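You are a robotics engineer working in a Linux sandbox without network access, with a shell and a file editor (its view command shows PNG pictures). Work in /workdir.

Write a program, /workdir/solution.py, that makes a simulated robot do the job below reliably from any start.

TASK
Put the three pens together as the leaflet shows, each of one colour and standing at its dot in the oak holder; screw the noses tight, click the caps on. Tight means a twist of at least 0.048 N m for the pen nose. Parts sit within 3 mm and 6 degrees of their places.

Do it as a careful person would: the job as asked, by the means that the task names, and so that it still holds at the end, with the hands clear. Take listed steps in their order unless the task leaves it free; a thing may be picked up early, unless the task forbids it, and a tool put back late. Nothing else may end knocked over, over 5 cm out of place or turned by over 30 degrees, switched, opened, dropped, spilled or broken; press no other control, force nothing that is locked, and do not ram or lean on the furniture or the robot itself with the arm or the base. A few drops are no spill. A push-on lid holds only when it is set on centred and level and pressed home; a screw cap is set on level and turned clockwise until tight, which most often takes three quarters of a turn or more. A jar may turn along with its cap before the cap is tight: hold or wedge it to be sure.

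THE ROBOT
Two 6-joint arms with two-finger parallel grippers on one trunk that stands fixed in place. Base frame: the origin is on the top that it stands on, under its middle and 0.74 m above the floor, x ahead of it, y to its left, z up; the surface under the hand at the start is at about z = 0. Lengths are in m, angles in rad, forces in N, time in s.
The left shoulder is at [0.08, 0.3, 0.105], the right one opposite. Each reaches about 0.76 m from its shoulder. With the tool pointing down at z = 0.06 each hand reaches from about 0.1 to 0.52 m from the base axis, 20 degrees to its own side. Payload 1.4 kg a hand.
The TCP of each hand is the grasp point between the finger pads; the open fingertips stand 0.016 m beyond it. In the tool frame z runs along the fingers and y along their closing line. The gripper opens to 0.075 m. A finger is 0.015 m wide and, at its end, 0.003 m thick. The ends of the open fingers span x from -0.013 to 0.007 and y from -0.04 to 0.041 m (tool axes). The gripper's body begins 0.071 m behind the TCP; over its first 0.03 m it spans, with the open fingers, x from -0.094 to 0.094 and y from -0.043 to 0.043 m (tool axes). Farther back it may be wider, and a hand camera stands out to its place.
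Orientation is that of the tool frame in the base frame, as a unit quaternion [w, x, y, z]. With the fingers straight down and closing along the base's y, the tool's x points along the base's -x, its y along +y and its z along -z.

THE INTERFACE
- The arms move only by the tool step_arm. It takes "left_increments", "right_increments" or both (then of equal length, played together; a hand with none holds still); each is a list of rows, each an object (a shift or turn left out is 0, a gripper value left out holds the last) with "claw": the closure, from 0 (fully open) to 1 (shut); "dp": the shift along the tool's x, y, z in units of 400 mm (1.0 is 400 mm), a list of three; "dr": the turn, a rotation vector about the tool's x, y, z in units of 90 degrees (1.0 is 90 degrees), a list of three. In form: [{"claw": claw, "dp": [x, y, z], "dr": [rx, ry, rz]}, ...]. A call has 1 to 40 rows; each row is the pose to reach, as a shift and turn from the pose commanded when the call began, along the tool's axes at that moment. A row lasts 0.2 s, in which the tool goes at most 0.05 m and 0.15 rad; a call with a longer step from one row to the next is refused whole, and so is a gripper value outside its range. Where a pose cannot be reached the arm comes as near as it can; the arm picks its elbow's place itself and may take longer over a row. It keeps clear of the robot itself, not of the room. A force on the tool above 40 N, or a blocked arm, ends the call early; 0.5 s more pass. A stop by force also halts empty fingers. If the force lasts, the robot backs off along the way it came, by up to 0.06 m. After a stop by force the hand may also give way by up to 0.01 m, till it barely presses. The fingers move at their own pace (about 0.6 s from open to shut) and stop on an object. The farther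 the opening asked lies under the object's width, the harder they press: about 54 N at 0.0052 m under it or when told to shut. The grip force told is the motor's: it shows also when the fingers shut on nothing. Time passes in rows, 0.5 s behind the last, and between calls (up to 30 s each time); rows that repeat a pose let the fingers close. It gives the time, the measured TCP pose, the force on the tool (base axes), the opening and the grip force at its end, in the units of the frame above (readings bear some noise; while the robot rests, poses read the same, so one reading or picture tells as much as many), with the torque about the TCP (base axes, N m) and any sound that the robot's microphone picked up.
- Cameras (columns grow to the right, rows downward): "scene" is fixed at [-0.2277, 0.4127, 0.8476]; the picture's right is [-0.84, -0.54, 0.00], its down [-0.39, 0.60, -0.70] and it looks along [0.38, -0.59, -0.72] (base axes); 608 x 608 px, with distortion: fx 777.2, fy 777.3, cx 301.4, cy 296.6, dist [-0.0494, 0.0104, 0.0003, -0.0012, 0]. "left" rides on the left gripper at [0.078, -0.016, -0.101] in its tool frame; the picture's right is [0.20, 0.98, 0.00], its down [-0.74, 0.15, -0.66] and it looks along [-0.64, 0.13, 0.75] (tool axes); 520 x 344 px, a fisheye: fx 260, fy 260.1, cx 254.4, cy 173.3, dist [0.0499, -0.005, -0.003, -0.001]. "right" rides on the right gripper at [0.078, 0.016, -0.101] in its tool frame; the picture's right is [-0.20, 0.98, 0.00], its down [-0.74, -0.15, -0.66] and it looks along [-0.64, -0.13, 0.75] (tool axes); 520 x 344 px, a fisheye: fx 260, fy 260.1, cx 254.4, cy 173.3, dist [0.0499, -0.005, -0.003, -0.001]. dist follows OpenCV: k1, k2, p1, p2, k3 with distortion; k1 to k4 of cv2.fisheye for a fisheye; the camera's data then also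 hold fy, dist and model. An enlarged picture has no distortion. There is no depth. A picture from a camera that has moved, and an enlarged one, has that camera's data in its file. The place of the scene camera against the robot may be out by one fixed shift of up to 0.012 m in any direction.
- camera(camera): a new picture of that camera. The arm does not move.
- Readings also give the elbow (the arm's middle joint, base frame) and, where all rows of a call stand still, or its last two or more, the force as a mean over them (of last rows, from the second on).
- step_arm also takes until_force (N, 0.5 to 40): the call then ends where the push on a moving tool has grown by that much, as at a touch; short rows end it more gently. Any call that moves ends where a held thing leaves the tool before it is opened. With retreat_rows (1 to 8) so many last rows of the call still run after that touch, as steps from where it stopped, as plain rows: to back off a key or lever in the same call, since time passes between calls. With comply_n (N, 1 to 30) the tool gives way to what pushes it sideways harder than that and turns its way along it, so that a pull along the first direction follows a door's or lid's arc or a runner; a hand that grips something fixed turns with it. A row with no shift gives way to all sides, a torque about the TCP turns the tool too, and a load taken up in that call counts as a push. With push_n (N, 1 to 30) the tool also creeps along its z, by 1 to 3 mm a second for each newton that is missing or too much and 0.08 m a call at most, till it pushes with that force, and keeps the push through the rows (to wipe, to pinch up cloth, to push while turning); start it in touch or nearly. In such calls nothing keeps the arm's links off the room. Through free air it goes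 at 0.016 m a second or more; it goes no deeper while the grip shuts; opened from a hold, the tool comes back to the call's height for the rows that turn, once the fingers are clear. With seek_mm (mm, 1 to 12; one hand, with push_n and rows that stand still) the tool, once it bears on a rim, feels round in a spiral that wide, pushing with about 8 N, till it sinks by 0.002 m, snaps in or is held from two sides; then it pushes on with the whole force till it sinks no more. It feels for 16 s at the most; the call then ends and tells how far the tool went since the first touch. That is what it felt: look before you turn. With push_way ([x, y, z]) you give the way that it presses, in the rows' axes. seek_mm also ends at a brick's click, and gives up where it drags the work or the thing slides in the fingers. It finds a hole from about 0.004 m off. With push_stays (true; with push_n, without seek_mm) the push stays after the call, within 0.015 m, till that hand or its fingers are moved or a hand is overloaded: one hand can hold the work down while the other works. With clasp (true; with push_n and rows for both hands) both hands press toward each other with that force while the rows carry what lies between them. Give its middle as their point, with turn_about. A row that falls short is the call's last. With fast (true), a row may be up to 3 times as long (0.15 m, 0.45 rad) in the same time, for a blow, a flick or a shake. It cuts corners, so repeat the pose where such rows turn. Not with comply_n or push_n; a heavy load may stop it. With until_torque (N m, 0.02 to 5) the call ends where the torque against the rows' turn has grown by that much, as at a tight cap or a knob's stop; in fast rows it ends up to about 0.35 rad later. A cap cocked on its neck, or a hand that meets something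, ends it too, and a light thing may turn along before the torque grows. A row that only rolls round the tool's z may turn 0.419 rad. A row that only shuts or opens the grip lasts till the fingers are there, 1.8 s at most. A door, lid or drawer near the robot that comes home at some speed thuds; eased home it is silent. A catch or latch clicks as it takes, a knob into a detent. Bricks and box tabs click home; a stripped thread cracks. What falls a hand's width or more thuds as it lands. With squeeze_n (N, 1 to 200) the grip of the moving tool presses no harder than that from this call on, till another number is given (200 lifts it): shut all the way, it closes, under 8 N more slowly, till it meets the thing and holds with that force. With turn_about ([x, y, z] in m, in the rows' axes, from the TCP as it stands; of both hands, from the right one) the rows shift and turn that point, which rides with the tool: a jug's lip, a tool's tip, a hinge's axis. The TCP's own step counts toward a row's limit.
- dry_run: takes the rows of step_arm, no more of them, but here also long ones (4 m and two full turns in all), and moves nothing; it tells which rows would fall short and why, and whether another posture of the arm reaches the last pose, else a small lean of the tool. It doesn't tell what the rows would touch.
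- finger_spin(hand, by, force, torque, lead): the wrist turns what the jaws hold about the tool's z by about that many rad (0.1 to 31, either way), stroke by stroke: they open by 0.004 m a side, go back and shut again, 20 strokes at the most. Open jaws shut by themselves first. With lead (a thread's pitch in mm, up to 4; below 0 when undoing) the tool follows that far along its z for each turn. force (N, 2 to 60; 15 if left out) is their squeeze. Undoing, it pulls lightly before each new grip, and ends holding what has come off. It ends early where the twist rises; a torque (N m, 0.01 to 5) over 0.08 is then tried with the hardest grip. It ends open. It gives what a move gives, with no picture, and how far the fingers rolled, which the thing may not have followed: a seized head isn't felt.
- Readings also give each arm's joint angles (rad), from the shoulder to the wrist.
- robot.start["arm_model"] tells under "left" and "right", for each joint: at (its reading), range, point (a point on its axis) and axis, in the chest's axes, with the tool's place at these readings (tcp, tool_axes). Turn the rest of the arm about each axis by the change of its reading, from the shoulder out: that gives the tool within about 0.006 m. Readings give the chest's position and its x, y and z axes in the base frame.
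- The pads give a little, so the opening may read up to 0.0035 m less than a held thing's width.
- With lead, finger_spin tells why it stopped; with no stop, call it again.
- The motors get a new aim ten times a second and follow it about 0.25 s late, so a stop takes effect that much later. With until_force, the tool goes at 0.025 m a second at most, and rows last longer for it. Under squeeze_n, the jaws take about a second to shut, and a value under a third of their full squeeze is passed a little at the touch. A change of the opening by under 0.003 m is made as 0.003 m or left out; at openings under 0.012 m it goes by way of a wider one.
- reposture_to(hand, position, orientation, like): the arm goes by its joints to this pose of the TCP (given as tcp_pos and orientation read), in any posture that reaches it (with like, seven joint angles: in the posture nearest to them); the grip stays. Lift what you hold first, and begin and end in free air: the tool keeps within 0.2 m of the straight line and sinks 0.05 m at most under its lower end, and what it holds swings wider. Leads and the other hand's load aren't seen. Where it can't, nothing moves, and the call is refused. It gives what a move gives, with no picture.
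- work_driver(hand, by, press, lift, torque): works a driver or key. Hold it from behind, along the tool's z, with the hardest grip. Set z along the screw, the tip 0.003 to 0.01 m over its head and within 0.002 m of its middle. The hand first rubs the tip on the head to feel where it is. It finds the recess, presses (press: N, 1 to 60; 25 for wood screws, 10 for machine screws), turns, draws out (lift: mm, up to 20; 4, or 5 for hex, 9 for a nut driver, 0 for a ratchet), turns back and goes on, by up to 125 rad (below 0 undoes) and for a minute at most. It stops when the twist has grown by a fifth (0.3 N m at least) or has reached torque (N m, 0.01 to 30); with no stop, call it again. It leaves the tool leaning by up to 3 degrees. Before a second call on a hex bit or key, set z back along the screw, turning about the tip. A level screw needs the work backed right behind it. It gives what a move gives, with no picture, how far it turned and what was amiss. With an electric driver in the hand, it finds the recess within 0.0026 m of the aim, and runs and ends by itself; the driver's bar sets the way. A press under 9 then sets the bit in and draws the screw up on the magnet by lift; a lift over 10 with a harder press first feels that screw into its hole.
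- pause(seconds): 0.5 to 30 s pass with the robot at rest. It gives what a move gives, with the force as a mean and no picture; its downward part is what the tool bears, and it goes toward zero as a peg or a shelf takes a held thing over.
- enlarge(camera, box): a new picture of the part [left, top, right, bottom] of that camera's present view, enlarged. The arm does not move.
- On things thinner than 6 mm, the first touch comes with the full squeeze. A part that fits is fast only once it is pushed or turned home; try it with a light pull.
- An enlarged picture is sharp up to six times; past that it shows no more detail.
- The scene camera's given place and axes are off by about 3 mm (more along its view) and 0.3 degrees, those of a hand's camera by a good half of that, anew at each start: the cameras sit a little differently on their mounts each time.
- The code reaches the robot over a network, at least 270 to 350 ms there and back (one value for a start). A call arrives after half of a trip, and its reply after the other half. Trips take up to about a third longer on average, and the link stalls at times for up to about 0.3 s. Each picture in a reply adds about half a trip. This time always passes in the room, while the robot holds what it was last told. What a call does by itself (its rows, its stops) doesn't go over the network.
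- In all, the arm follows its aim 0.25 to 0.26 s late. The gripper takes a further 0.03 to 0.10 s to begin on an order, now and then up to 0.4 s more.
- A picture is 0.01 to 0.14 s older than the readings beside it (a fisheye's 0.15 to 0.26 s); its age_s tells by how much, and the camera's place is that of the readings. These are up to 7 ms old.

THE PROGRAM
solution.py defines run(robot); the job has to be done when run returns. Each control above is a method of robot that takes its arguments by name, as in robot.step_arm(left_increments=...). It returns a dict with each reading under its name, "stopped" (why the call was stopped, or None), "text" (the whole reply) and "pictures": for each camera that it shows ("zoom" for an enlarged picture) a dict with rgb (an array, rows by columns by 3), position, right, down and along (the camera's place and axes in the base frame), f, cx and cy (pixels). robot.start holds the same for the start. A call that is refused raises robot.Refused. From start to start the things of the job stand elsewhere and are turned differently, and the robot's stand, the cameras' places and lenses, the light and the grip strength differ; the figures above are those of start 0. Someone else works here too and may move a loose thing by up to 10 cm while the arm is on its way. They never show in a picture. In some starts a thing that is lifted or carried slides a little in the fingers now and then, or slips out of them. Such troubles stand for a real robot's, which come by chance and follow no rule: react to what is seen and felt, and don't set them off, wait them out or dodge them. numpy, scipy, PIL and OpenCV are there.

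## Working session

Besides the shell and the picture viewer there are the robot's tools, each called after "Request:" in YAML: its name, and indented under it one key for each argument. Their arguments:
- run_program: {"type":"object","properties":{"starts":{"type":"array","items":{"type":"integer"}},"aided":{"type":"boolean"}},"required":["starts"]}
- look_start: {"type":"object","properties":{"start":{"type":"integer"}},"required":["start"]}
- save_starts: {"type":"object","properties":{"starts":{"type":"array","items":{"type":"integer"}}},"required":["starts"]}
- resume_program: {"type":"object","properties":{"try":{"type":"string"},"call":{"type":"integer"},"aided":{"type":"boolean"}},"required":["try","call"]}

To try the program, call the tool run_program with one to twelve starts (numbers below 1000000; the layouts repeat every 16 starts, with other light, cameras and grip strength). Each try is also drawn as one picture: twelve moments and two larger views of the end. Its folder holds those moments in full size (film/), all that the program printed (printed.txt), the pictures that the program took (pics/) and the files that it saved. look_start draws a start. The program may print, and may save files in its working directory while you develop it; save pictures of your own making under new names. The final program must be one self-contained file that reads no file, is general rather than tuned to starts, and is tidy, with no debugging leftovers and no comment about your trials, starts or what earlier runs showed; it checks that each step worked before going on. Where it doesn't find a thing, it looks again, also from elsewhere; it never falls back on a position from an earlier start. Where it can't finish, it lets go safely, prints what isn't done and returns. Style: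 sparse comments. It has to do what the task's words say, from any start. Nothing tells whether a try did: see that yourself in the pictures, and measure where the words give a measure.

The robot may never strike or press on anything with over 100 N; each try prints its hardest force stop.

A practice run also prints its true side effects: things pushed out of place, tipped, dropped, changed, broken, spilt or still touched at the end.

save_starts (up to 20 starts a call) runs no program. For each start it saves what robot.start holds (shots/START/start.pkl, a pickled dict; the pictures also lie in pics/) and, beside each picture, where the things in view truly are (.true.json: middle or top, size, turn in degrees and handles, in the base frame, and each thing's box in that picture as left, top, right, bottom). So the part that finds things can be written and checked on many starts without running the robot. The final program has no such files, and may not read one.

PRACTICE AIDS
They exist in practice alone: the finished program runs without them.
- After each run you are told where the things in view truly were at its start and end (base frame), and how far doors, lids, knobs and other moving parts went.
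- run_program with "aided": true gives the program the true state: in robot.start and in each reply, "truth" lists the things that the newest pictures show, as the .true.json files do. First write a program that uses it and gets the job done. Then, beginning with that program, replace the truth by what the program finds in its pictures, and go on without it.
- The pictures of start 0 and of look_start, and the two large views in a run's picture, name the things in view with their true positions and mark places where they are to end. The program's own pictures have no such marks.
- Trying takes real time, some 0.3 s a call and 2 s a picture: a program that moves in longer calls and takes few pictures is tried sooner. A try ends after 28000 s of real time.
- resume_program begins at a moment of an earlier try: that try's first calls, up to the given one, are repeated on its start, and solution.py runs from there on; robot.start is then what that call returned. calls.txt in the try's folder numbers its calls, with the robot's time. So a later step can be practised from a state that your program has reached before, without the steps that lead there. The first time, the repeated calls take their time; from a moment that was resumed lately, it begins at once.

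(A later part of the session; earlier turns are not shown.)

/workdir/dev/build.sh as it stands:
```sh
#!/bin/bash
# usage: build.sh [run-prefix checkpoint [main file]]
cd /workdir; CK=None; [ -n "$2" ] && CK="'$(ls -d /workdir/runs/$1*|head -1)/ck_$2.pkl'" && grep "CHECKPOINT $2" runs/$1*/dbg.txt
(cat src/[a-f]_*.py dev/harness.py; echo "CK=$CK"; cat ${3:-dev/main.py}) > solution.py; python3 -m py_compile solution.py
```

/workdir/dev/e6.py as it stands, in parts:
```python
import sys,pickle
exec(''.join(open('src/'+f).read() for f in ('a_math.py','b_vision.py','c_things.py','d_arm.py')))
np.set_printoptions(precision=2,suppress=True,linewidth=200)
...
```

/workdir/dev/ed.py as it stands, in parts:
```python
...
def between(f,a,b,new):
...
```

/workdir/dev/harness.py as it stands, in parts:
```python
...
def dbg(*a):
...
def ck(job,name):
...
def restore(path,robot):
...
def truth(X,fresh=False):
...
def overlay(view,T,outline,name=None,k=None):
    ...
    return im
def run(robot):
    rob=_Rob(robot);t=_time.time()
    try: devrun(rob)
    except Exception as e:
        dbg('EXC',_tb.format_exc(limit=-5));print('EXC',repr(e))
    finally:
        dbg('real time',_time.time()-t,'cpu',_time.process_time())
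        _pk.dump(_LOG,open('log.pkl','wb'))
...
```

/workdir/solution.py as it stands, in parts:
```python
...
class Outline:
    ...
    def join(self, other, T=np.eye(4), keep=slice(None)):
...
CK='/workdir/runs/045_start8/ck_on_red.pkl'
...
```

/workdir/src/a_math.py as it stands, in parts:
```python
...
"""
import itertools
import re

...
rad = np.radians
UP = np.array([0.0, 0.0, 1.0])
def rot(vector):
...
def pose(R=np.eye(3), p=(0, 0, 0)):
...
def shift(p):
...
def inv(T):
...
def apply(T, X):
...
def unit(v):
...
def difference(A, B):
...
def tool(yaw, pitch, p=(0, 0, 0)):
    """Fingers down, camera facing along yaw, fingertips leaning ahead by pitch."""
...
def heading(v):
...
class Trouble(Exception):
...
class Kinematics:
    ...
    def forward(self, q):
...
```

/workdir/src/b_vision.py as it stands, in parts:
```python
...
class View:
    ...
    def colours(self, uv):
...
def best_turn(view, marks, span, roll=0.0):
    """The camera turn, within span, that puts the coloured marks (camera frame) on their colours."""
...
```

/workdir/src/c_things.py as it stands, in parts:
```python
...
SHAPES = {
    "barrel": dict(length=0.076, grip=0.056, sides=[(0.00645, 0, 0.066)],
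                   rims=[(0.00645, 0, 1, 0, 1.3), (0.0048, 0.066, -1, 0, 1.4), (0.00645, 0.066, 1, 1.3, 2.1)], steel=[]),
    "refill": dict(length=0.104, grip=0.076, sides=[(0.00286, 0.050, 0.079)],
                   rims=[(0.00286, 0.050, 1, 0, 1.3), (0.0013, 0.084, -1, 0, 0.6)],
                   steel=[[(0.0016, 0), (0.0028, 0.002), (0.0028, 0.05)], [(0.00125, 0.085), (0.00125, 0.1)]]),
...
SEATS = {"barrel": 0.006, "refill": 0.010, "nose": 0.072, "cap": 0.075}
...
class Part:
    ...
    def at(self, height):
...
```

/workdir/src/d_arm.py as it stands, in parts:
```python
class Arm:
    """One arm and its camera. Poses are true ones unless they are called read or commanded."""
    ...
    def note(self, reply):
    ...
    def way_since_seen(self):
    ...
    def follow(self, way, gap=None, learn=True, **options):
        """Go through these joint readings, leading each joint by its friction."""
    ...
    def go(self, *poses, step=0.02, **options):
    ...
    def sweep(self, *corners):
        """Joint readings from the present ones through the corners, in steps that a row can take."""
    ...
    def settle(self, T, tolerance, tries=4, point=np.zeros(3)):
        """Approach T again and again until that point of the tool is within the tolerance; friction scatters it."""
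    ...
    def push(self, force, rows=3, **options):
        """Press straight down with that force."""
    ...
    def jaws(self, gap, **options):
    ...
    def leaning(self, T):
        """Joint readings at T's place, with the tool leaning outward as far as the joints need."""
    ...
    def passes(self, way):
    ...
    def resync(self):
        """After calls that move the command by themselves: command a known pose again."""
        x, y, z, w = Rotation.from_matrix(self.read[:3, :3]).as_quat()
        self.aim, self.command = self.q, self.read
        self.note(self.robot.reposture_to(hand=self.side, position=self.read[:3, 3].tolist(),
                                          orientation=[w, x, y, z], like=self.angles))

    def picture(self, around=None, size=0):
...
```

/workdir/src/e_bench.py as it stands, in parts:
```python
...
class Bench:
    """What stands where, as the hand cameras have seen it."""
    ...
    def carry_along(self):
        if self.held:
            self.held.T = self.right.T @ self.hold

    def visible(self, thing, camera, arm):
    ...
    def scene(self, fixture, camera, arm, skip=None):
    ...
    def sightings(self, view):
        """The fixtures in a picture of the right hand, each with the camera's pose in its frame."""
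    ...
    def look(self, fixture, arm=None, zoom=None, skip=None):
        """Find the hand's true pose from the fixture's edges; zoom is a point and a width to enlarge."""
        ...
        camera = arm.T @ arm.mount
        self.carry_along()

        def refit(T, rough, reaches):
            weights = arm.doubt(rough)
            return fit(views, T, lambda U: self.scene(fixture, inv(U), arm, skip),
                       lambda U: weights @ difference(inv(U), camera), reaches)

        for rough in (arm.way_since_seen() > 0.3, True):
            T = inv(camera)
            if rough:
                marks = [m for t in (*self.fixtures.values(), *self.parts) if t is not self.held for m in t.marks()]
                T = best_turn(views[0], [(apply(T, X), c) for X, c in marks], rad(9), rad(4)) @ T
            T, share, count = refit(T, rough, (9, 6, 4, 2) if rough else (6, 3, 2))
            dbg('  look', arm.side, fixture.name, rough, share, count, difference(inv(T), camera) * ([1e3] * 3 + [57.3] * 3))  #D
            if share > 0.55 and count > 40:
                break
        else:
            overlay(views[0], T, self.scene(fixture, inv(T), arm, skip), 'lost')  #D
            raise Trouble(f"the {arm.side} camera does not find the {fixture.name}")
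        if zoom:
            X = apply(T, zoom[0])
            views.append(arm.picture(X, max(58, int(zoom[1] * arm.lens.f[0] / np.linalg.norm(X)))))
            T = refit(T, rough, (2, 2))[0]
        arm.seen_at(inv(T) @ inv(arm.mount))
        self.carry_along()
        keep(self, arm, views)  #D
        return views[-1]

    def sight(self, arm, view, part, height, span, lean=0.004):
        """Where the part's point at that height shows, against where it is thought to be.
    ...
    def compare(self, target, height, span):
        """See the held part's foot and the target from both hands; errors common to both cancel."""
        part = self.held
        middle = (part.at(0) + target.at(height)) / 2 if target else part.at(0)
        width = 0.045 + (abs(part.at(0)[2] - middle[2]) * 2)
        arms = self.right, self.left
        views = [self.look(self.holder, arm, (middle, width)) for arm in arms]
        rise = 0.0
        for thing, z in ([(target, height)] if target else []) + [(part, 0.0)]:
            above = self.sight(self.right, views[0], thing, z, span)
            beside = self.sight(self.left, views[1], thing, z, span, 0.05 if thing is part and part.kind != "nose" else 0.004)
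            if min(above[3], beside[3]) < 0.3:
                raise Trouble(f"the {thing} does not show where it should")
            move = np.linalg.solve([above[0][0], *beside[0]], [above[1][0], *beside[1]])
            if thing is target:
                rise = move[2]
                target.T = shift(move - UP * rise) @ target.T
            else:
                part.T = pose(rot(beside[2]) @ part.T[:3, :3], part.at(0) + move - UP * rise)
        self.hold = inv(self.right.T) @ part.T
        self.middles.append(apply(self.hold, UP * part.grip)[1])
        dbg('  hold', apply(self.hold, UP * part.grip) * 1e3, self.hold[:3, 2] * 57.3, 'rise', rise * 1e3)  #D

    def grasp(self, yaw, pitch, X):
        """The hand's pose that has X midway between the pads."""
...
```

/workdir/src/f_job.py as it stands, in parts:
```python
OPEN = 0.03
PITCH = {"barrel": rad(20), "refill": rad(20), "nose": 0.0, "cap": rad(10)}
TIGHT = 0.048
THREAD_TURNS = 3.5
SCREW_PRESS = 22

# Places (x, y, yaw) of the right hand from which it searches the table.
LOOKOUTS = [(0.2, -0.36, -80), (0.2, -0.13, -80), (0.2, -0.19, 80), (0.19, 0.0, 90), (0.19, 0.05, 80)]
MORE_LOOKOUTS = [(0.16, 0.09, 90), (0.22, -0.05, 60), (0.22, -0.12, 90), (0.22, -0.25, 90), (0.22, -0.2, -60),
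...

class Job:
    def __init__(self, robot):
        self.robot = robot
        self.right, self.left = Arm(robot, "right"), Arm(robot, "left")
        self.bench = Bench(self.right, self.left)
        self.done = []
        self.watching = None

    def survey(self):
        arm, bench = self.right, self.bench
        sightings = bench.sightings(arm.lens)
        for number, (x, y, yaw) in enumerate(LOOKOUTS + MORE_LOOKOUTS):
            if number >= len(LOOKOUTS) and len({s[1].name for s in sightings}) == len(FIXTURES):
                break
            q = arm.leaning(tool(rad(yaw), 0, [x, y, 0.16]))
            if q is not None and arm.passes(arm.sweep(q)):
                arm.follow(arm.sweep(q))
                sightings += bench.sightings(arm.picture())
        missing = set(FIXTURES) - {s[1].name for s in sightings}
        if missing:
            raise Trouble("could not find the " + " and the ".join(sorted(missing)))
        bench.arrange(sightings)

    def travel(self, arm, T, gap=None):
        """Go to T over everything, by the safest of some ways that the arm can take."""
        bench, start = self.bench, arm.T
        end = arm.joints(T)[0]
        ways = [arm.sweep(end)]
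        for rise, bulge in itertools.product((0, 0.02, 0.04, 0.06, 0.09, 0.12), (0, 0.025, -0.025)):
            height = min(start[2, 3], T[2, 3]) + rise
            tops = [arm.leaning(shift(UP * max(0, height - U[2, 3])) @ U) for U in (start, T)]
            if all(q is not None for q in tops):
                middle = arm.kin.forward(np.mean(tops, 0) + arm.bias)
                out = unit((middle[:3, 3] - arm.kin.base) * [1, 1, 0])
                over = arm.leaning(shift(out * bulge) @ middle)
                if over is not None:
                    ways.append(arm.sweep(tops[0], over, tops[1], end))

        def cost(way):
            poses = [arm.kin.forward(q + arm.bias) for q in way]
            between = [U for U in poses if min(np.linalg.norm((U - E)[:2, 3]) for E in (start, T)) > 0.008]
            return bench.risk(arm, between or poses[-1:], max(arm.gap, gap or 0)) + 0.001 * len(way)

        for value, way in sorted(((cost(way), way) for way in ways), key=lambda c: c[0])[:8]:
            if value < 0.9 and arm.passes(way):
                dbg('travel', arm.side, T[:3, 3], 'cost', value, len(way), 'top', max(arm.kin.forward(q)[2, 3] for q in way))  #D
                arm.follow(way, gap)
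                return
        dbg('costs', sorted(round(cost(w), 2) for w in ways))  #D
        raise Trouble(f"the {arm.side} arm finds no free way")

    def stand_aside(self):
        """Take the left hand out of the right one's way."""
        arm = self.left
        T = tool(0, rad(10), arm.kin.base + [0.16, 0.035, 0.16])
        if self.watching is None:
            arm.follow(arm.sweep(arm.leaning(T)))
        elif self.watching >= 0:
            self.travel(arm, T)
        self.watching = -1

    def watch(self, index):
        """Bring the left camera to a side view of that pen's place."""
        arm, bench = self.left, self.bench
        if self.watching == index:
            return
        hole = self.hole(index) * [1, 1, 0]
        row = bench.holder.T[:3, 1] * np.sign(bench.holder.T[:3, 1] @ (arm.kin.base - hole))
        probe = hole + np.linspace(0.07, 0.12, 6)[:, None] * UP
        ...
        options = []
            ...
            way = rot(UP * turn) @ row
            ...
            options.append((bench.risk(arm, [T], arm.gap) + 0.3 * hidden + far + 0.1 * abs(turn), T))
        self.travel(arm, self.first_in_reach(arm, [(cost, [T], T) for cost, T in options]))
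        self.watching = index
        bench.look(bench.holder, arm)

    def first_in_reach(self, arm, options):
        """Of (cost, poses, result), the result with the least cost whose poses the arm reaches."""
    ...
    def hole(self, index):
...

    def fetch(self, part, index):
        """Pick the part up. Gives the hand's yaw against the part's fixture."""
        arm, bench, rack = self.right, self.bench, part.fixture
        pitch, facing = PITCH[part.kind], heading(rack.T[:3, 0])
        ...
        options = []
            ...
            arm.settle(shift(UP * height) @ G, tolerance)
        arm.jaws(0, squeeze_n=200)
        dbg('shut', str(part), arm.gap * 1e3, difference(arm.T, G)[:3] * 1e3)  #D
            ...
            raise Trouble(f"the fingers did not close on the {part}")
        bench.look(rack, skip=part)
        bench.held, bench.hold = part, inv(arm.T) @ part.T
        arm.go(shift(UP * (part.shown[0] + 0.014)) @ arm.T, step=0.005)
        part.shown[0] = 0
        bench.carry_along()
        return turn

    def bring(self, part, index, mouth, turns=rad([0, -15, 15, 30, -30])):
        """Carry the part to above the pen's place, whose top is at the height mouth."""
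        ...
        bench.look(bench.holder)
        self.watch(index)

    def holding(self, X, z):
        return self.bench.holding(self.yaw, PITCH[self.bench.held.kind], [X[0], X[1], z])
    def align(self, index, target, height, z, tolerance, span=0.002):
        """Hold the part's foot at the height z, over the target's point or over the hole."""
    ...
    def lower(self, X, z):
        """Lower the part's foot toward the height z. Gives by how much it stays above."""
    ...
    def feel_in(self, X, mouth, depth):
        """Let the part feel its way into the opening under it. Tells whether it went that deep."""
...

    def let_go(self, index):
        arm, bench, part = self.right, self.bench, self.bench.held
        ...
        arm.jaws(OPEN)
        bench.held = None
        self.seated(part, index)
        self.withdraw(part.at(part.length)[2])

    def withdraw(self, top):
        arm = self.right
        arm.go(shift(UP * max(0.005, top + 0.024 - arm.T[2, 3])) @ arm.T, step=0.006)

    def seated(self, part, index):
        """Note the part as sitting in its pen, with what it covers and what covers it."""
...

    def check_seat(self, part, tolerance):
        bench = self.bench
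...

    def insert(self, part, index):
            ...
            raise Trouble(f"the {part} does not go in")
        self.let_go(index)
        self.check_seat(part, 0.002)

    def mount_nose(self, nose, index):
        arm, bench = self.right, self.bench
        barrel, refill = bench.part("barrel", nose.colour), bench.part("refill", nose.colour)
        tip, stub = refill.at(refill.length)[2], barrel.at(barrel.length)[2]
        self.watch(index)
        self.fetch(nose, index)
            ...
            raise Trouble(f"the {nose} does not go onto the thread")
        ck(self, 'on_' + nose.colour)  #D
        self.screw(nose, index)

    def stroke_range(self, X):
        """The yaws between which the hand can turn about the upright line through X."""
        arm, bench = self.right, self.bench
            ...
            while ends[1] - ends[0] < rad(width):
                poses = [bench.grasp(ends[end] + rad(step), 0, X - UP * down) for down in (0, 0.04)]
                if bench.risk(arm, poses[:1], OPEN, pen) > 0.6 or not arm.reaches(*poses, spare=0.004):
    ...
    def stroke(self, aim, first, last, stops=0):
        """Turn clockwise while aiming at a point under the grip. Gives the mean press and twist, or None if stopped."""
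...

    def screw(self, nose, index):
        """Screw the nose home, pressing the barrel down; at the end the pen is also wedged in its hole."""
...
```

```bash
cd /workdir; mkdir -p bak; cp -r src bak/src_045; python3 - <<'E'
import sys;sys.path.insert(0,'dev');from ed import *
between('e_bench.py','''        for rough in (arm.way_since_seen() > 0.3, True):''','''        if zoom:''','''        rough = arm.way_since_seen() > 0.3
        T, share, count = refit(inv(camera), rough, (9, 6, 4, 2) if rough else (6, 3, 2))
        dbg('  look', arm.side, fixture.name, rough, share, count, difference(inv(T), camera) * ([1e3] * 3 + [57.3] * 3))  #D
        if share < 0.8:
            marks = [(apply(inv(camera), X), colour) for thing in (*self.fixtures.values(), *self.parts)
                     if thing is not self.held for X, colour in thing.marks()]
            turns = [best_turn(views[0], marks, rad(9), rad(4))]
            if share < 0.5:
                turns += [pose(rot(rad([x, y, 0]))) for x in (-4, 0, 4) for y in (-4, 0, 4)]
            other = max((refit(turn @ inv(camera), True, (9, 6, 4, 2)) for turn in turns), key=lambda f: f[2])
            if other[2] > 1.15 * count:
                (T, share, count), rough = other, True
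                dbg('  look AGAIN', share, count, difference(inv(T), camera) * ([1e3] * 3 + [57.3] * 3))  #D
        if share < 0.6: overlay(views[0], T, self.scene(fixture, inv(T), arm, skip), 'lost')  #D
        if share < 0.5 or count < 40:
            raise Trouble(f"the {arm.side} camera does not find the {fixture.name}")
''')
sub('e_bench.py','''        if self.held:
            self.held.T = self.right.T @ self.hold
''','''        part = self.held
        if part:
            part.T = self.right.T @ self.hold
            if self.right.gap < part.radius:
                self.held, part.fixture = None, None
                raise Trouble(f"the {part} has slipped out of the fingers")
''')
between('f_job.py','''class Job:''','''    def survey(self):''','''class Job:
    def __init__(self, robot):
        self.robot = robot
        self.right, self.left = Arm(robot, "right"), Arm(robot, "left")
        self.bench = Bench(self.right, self.left)
        self.done = []
        self.watching = "aside"
        self.yaw = self.origin = None
        self.turns, self.free = 0.0, []

''')
sub('f_job.py','''        sightings = bench.sightings(arm.lens)
''','''        sightings = bench.sightings(arm.lens)
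        self.left.follow(self.left.sweep(self.left.leaning(self.rest_pose(self.left))))
''')
between('f_job.py','''        for value, way in sorted(((cost''','''    def watch(self''','''        for value, way in sorted(((cost(way), way) for way in ways), key=lambda c: c[0])[:8]:
            if value < 0.9 and arm.passes(way):
                dbg('travel', arm.side, T[:3, 3], 'cost', value, len(way), 'top', max(arm.kin.forward(q)[2, 3] for q in way))  #D
                way = [arm.q, *way]
                stopped = arm.follow(way[1:], gap)["stopped"]
                bench.carry_along()
                if not stopped or np.linalg.norm((arm.T - T)[:3, 3]) < 0.008:
                    return
                arm.follow(way[np.argmin(np.linalg.norm(way - arm.q, axis=1))::-1])
        dbg('costs', sorted(round(cost(w), 2) for w in ways))  #D
        raise Trouble(f"the {arm.side} arm finds no free way")

    def rest_pose(self, arm):
        outward = np.sign(arm.kin.base[1])
        return tool(0, rad(10), arm.kin.base + [0.16, 0.035 * outward, 0.17])

    def stand_aside(self):
        """Take the left hand out of the right one's way."""
        if self.watching != "aside":
            self.watching = None
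            self.travel(self.left, self.rest_pose(self.left))
            self.watching = "aside"

''')
sub('f_job.py','''        self.travel(arm, self.first_in_reach(arm, [(cost, [T], T) for cost, T in options]))
        self.watching = index
        bench.look(bench.holder, arm)
''','''        T = self.first_in_reach(arm, [(cost, [T], T) for cost, T in options])
        self.watching = None
        self.travel(arm, T)
        bench.look(bench.holder, arm)
        if np.linalg.norm((arm.T - T)[:3, 3]) > 0.008:
            arm.go(T, step=0.005)
        self.watching = index
''')
sub('f_job.py','''        """Pick the part up. Gives the hand's yaw against the part's fixture."""
''','''        """Pick the part out of its rack."""
''')
sub('f_job.py','''        bench.held, bench.hold = part, inv(arm.T) @ part.T
''','''        bench.held, bench.hold, self.origin = part, inv(arm.T) @ part.T, (part.T, turn)
''')
sub('f_job.py','''        bench.carry_along()
        return turn
''','''        bench.carry_along()
''')
between('f_job.py','''    def check_seat(self''','''    def mount_nose(''','''    def check_seat(self, part, index):
        bench = self.bench
        self.watch(index)
        height = (max(part.band[0], part.shown[0]) + part.band[1]) / 2
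        view = bench.look(bench.holder, self.left, (part.at(height), 0.075))
        _, offset, lean, share = bench.sight(self.left, view, part, height, 0.005, 0.02)
        dbg('CHECK', str(part), offset * 1e3, np.linalg.norm(lean) * 57.3, share)  #D
        truth(part.at(0))  #D
        if share < 0.3 or abs(offset[1]) > (0.0025 if part.kind == "refill" else 0.0016) or abs(offset[0]) > 0.006:
            raise Trouble(f"the {part} does not sit in its place")

    def insert(self, part, index):
        """A barrel into its hole, or a refill into its barrel."""
        bench = self.bench
        barrel = bench.part("barrel", part.colour) if part.kind == "refill" else None
        mouth = barrel.at(barrel.length)[2] if barrel else bench.holder.top
        self.bring(part, index, mouth)
        self.align(index, barrel, 0.066, mouth + 0.009, 0.004, span=0.008)
        for _ in range(4):
            X = self.align(index, barrel, 0.066, mouth + 0.0025, 0.0006)
            if self.feel_in(X, mouth, part.grip - 0.022 if barrel else 0.027):
                break
            self.right.go(self.holding(X, mouth + 0.006), step=0.003)
        else:
            raise Trouble(f"the {part} does not go in")
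        self.let_go(index)

''')
sub('f_job.py','''        self.watch(index)
        self.fetch(nose, index)
''','''        refill.shown = [stub - SEATS["refill"], refill.length]
        self.watch(index)
''')
sub('f_job.py','''        ck(self, 'on_' + nose.colour)  #D
        self.screw(nose, index)
''','''        bench.held = None
        self.seated(nose, index)
        self.turns, self.free = 0.0, []
        ck(self, 'on_' + nose.colour)  #D
        self.screw(nose, index, gripped=True)
''')
sub('f_job.py','''    def stroke_range(self, X):
        """The yaws between which the hand can turn about the upright line through X."""''','''    def stroke_range(self, X, wedge):
        """The yaws between which the hand can turn about the upright line through X."""''')
sub('f_job.py','''bench.grasp(ends[end] + rad(step), 0, X - UP * down) for down in (0, 0.04)]''','''bench.grasp(ends[end] + rad(step), 0, X + off) for off in (0, -0.04 * UP, wedge - 0.03 * UP)]''')
between('f_job.py','''    def screw(self, nose, index):''',None,'''    def screw(self, nose, index, gripped=False):
        """Screw the nose home, pressing the barrel down; at the end the pen is also wedged in its hole."""
        arm, bench = self.right, self.bench
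        X = nose.at(nose.grip + 0.001)
        sideways = np.cross(unit((X - arm.kin.base) * [1, 1, 0]), UP)
        low, high = self.stroke_range(X, sideways * WEDGE[1])
        if gripped and self.yaw > low + 0.1:
            self.stroke(X - UP * 0.012, self.yaw, low)
        depth, wedge, tight = 0.018, WEDGE[0], 0
        for _ in range(int(8 * 2 * np.pi / max(high - low, rad(30)))):
            arm.jaws(OPEN)
            G = bench.grasp(high, 0, X)
            arm.go(G)
            bench.look(bench.holder)
            arm.settle(G, 0.0015)
            self.shut_on(nose, 54)
            last = self.turns > THREAD_TURNS
            measure = last or (self.turns > 0.6 and len(self.free) < 3)
            felt = self.stroke(X - UP * depth + sideways * wedge * last, high, low, 8 * measure)
            if felt is None:
                depth, wedge = 0.85 * depth, max(0.02, wedge - 0.005 * last)
                continue
            press, twist = felt
            self.turns += (high - low) / (2 * np.pi)
            dbg('stroke', self.turns, 'press', press, 'twist', twist, 'gain', twist - np.mean(self.free or [0]), 'depth', depth, wedge * last)  #D
            if measure: truth(X, True)  #D
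            if last:
                tight += twist - np.mean(self.free) > 1.3 * TIGHT
                wedge = min(WEDGE[1], wedge + 0.005)
            elif measure:
                self.free.append(twist)
            if tight == 2:
                break
            depth = min(0.04, depth * np.clip((SCREW_PRESS / max(press, 1)) ** 0.6, 0.8, 1.2))
        else:
            raise Trouble(f"the {nose} does not come tight")
        self.let_go(nose, index)

    def mount_cap(self, cap, index):
        arm, bench = self.right, self.bench
        nose = bench.part("nose", cap.colour)
        self.watch(index)
        self.bring(cap, index, TIP, [self.origin[1]])
        for _ in range(4):
            X = self.align(index, nose, 0.012, TIP + 0.006, 0.001, span=0.006)
            if self.lower(X, TIP - 0.014) < 0.004 and self.lower(X, SEATS["cap"] + 0.001) < 0.006:
                break
            arm.go(self.holding(X, TIP + 0.006), step=0.003)
        else:
            raise Trouble(f"the {cap} does not go over the nose")
        if not self.click():
            raise Trouble(f"the {cap} does not click")
        self.let_go(cap, index)

    def click(self):
        return any("snap" in self.right.push(force, rows=8)["text"] for force in (18, 24, 30, 30))

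    def press_home(self, part, index):
        """Take hold again of a part that is in its pen, and finish it."""
        arm, bench = self.right, self.bench
        self.watch(index)
        G = bench.grasp(self.yaw, PITCH[part.kind], part.at(part.grip))
        self.travel(arm, shift(UP * (part.length - part.grip + 0.035)) @ G, OPEN)
        for height in (0.012, 0):
            bench.look(bench.holder)
            arm.go(shift(UP * height) @ G, step=0.005)
        if part.kind == "nose":
            return self.screw(part, index)
        self.shut_on(part)
        if part.kind == "cap":
            self.click()
        else:
            arm.push(8, rows=8)
        self.let_go(part, index)

    def mount(self, part, index):
        """Do one step of the leaflet, from wherever the part has got to."""
        bench = self.bench
        if part.fixture is bench.holder:
            self.press_home(part, index)
        else:
            if not bench.held:
                if part.kind in ("barrel", "refill"):
                    self.stand_aside()
                self.fetch(part, index)
            {"nose": self.mount_nose, "cap": self.mount_cap}.get(part.kind, self.insert)(part, index)
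        self.check_seat(part, index)

    def back_off(self):
        """Lift the right hand, and what it holds, clear of the pens."""
        arm, bench = self.right, self.bench
        arm.resync()
        if not bench.held:
            arm.jaws(OPEN)
        lowest = bench.held.at(0)[2] if bench.held else arm.T[2, 3] - 0.016
        tops = [p.at(p.length)[2] for p in bench.parts
                if p is not bench.held and np.linalg.norm((p.T - arm.T)[:2, 3]) < 0.04]
        rise = max([0.06, *tops]) + 0.012 - lowest
        if rise > 0:
            arm.go(shift(UP * rise) @ arm.T, step=0.005)

    def put_back(self):
        """Set the held part down where it was taken from."""
        arm, bench, part = self.right, self.bench, self.bench.held
        place, turn = self.origin
        if part.kind in ("barrel", "refill"):
            self.stand_aside()
        self.yaw = heading(part.fixture.T[:3, 0]) + turn
        self.travel(arm, self.holding(place[:3, 3], 0.11 if part.kind in ("barrel", "refill") else 0.08))
        for height in (0.045, 0.034, place[2, 3]):
            bench.look(part.fixture)
            self.lower(place[:3, 3], height)
        bench.held = None
        self.back_off()

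    def steps(self):
        """The leaflet's order; among the pens, the one farthest from the left camera first."""
        order = sorted(range(3), key=lambda i: -np.linalg.norm(self.hole(i) - self.left.kin.base))
        return [(self.bench.part(kind, self.bench.holder.colours["dot"][i]), i) for kind in SHAPES for i in order]

    def assemble(self):
        for part, index in self.steps():
            if part in self.done: continue  #D
            ck(self, '%02d' % len(self.done))  #D
            for attempt in range(4):
                try:
                    self.mount(part, index)
                    break
                except Trouble as trouble:
                    print(f"{part}: {trouble}")
                    dbg('TROUBLE', trouble)  #D
                    self.back_off()
                    if attempt == 3 or part.fixture is None:
                        raise
            self.done.append(part)

    def clear_hands(self):
        self.back_off()
        if self.bench.held:
            self.put_back()
        self.stand_aside()
        self.travel(self.right, self.rest_pose(self.right))
''')
between('f_job.py','''    def let_go(self, index):''','''    def seated(self''','''    def let_go(self, part, index):
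        self.bench.held = None
        self.seated(part, index)
        self.back_off()

''')
sub('f_job.py','''        self.let_go(index)
''','''        self.let_go(part, index)
''')
between('f_job.py','''        arm.jaws(0, squeeze_n=200)''','''        bench.look(rack, skip=part)''','''        self.shut_on(part)
        dbg('shut', str(part), arm.gap * 1e3, difference(arm.T, G)[:3] * 1e3)  #D
''')
sub('f_job.py','''    def fetch(self, part, index):''','''    def shut_on(self, part, squeeze=200):
        self.right.jaws(0, squeeze_n=squeeze)
        if abs(self.right.gap - (2 * part.radius - 0.0012)) > 0.002:
            raise Trouble(f"the fingers did not close on the {part}")

    def fetch(self, part, index):''')
sub('f_job.py','''SCREW_PRESS = 22
''','''SCREW_PRESS = 22
WEDGE = (0.036, 0.052)
TIP = SEATS["refill"] + SHAPES["refill"]["length"]
''')
sub('f_job.py','''        tip, stub = refill.at(refill.length)[2], barrel.at(barrel.length)[2]
''','''        stub = barrel.at(barrel.length)[2]
''')
s=open('src/f_job.py').read()
import re
s=re.sub(r'\btip\b(?= [+-]|, rad)','TIP',s);open('src/f_job.py','w').write(s)
E
grep -n "tip\b\|TIP\|withdraw" src/f_job.py; grep -h "shut" runs/04[45]*/dbg.txt | awk '{k=$4; if(!(k in a)||$5<a[k])a[k]=$5; if($5>b[k])b[k]=$5} END{for(k in a)print k,a[k],b[k]}'; python3 - <<'E'
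import pickle,glob
G=[]
for f in glob.glob('/workdir/runs/04[57]*/log.pkl'):
    for n,name,k,r in pickle.load(open(f,'rb')):
        if k.get('squeeze_n')==54: G.append(r['right_finger_gap'])
print(min(G),max(G),len(G))
E
```

```text
9:TIP = SEATS["refill"] + SHAPES["refill"]["length"]
259:        self.bring(nose, index, TIP, rad([30, 15, 45, 0]))
261:            X = self.align(index, refill, 0.09, TIP + 0.004, 0.0007, span=0.006)
263:            if self.lower(X + aside, TIP - 0.018) < 0.003:
265:            arm.go(self.holding(X, TIP + 0.004), step=0.003)
355:        self.bring(cap, index, TIP, [self.origin[1]])
357:            X = self.align(index, nose, 0.012, TIP + 0.006, 0.001, span=0.006)
358:            if self.lower(X, TIP - 0.014) < 0.004 and self.lower(X, SEATS["cap"] + 0.001) < 0.006:
360:            arm.go(self.holding(X, TIP + 0.006), step=0.003)
barrel 11.0 12.0
cap 14.4 14.5
nose 10.8 11.2
refill 4.2 4.6
0.0103 0.0126 399
```

```bash
cd /workdir; python3 - <<'E'
import sys;sys.path.insert(0,'dev');from ed import *
sub('d_arm.py','''        self.note(self.robot.reposture_to(hand=self.side, position=self.read[:3, 3].tolist(),
                                          orientation=[w, x, y, z], like=self.angles))
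''','''        with contextlib.suppress(self.robot.Refused):
            self.note(self.robot.reposture_to(hand=self.side, position=self.read[:3, 3].tolist(),
                                              orientation=[w, x, y, z], like=self.angles))
''')
sub('a_math.py','import itertools\n','import contextlib\nimport itertools\n')
sub('f_job.py','''                except Trouble as trouble:
                    print(f"{part}: {trouble}")''','''                except (Trouble, self.robot.Refused) as trouble:
                    print(f"Trouble with the {part}: {trouble}")''')
sub('f_job.py','''        arm.resync()
        if not bench.held:
            arm.jaws(OPEN)
''','''        arm.resync()
        bench.carry_along()
        if not bench.held:
            arm.jaws(OPEN)
''')
open('src/f_job.py','a').write('''
    def finish(self):
        try:
            self.assemble()
        except (Trouble, self.robot.Refused):
            print("Not done:", ", ".join(str(part) for part, _ in self.steps() if part not in self.done))
        else:
            print("All three pens are assembled.")
        try:
            self.clear_hands()
        except (Trouble, self.robot.Refused) as trouble:
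            print(f"The hands could not be taken further away: {trouble}")
            self.right.jaws(OPEN)


def run(robot):
    job = Job(robot)
    _S['job'] = job  #D
    try:
        job.survey()
    except (Trouble, robot.Refused) as trouble:
        print(f"Nothing is done: {trouble}")
    else:
        job.finish()
''')
s=open('dev/harness.py').read()
s=s.replace("def run(robot):\n    rob","_real_run=run\ndef run(robot):\n    rob");open('dev/harness.py','w').write(s)
E
cat > dev/main.py <<'E'
def devrun(robot):
    if not CK: return _real_run(robot)
    job=restore(CK,robot);_S['job']=job
    job.finish()
E
dev/build.sh; python3 -m pyflakes solution.py 2>&1 | head
```

```text
python3.13: No module named pyflakes
```

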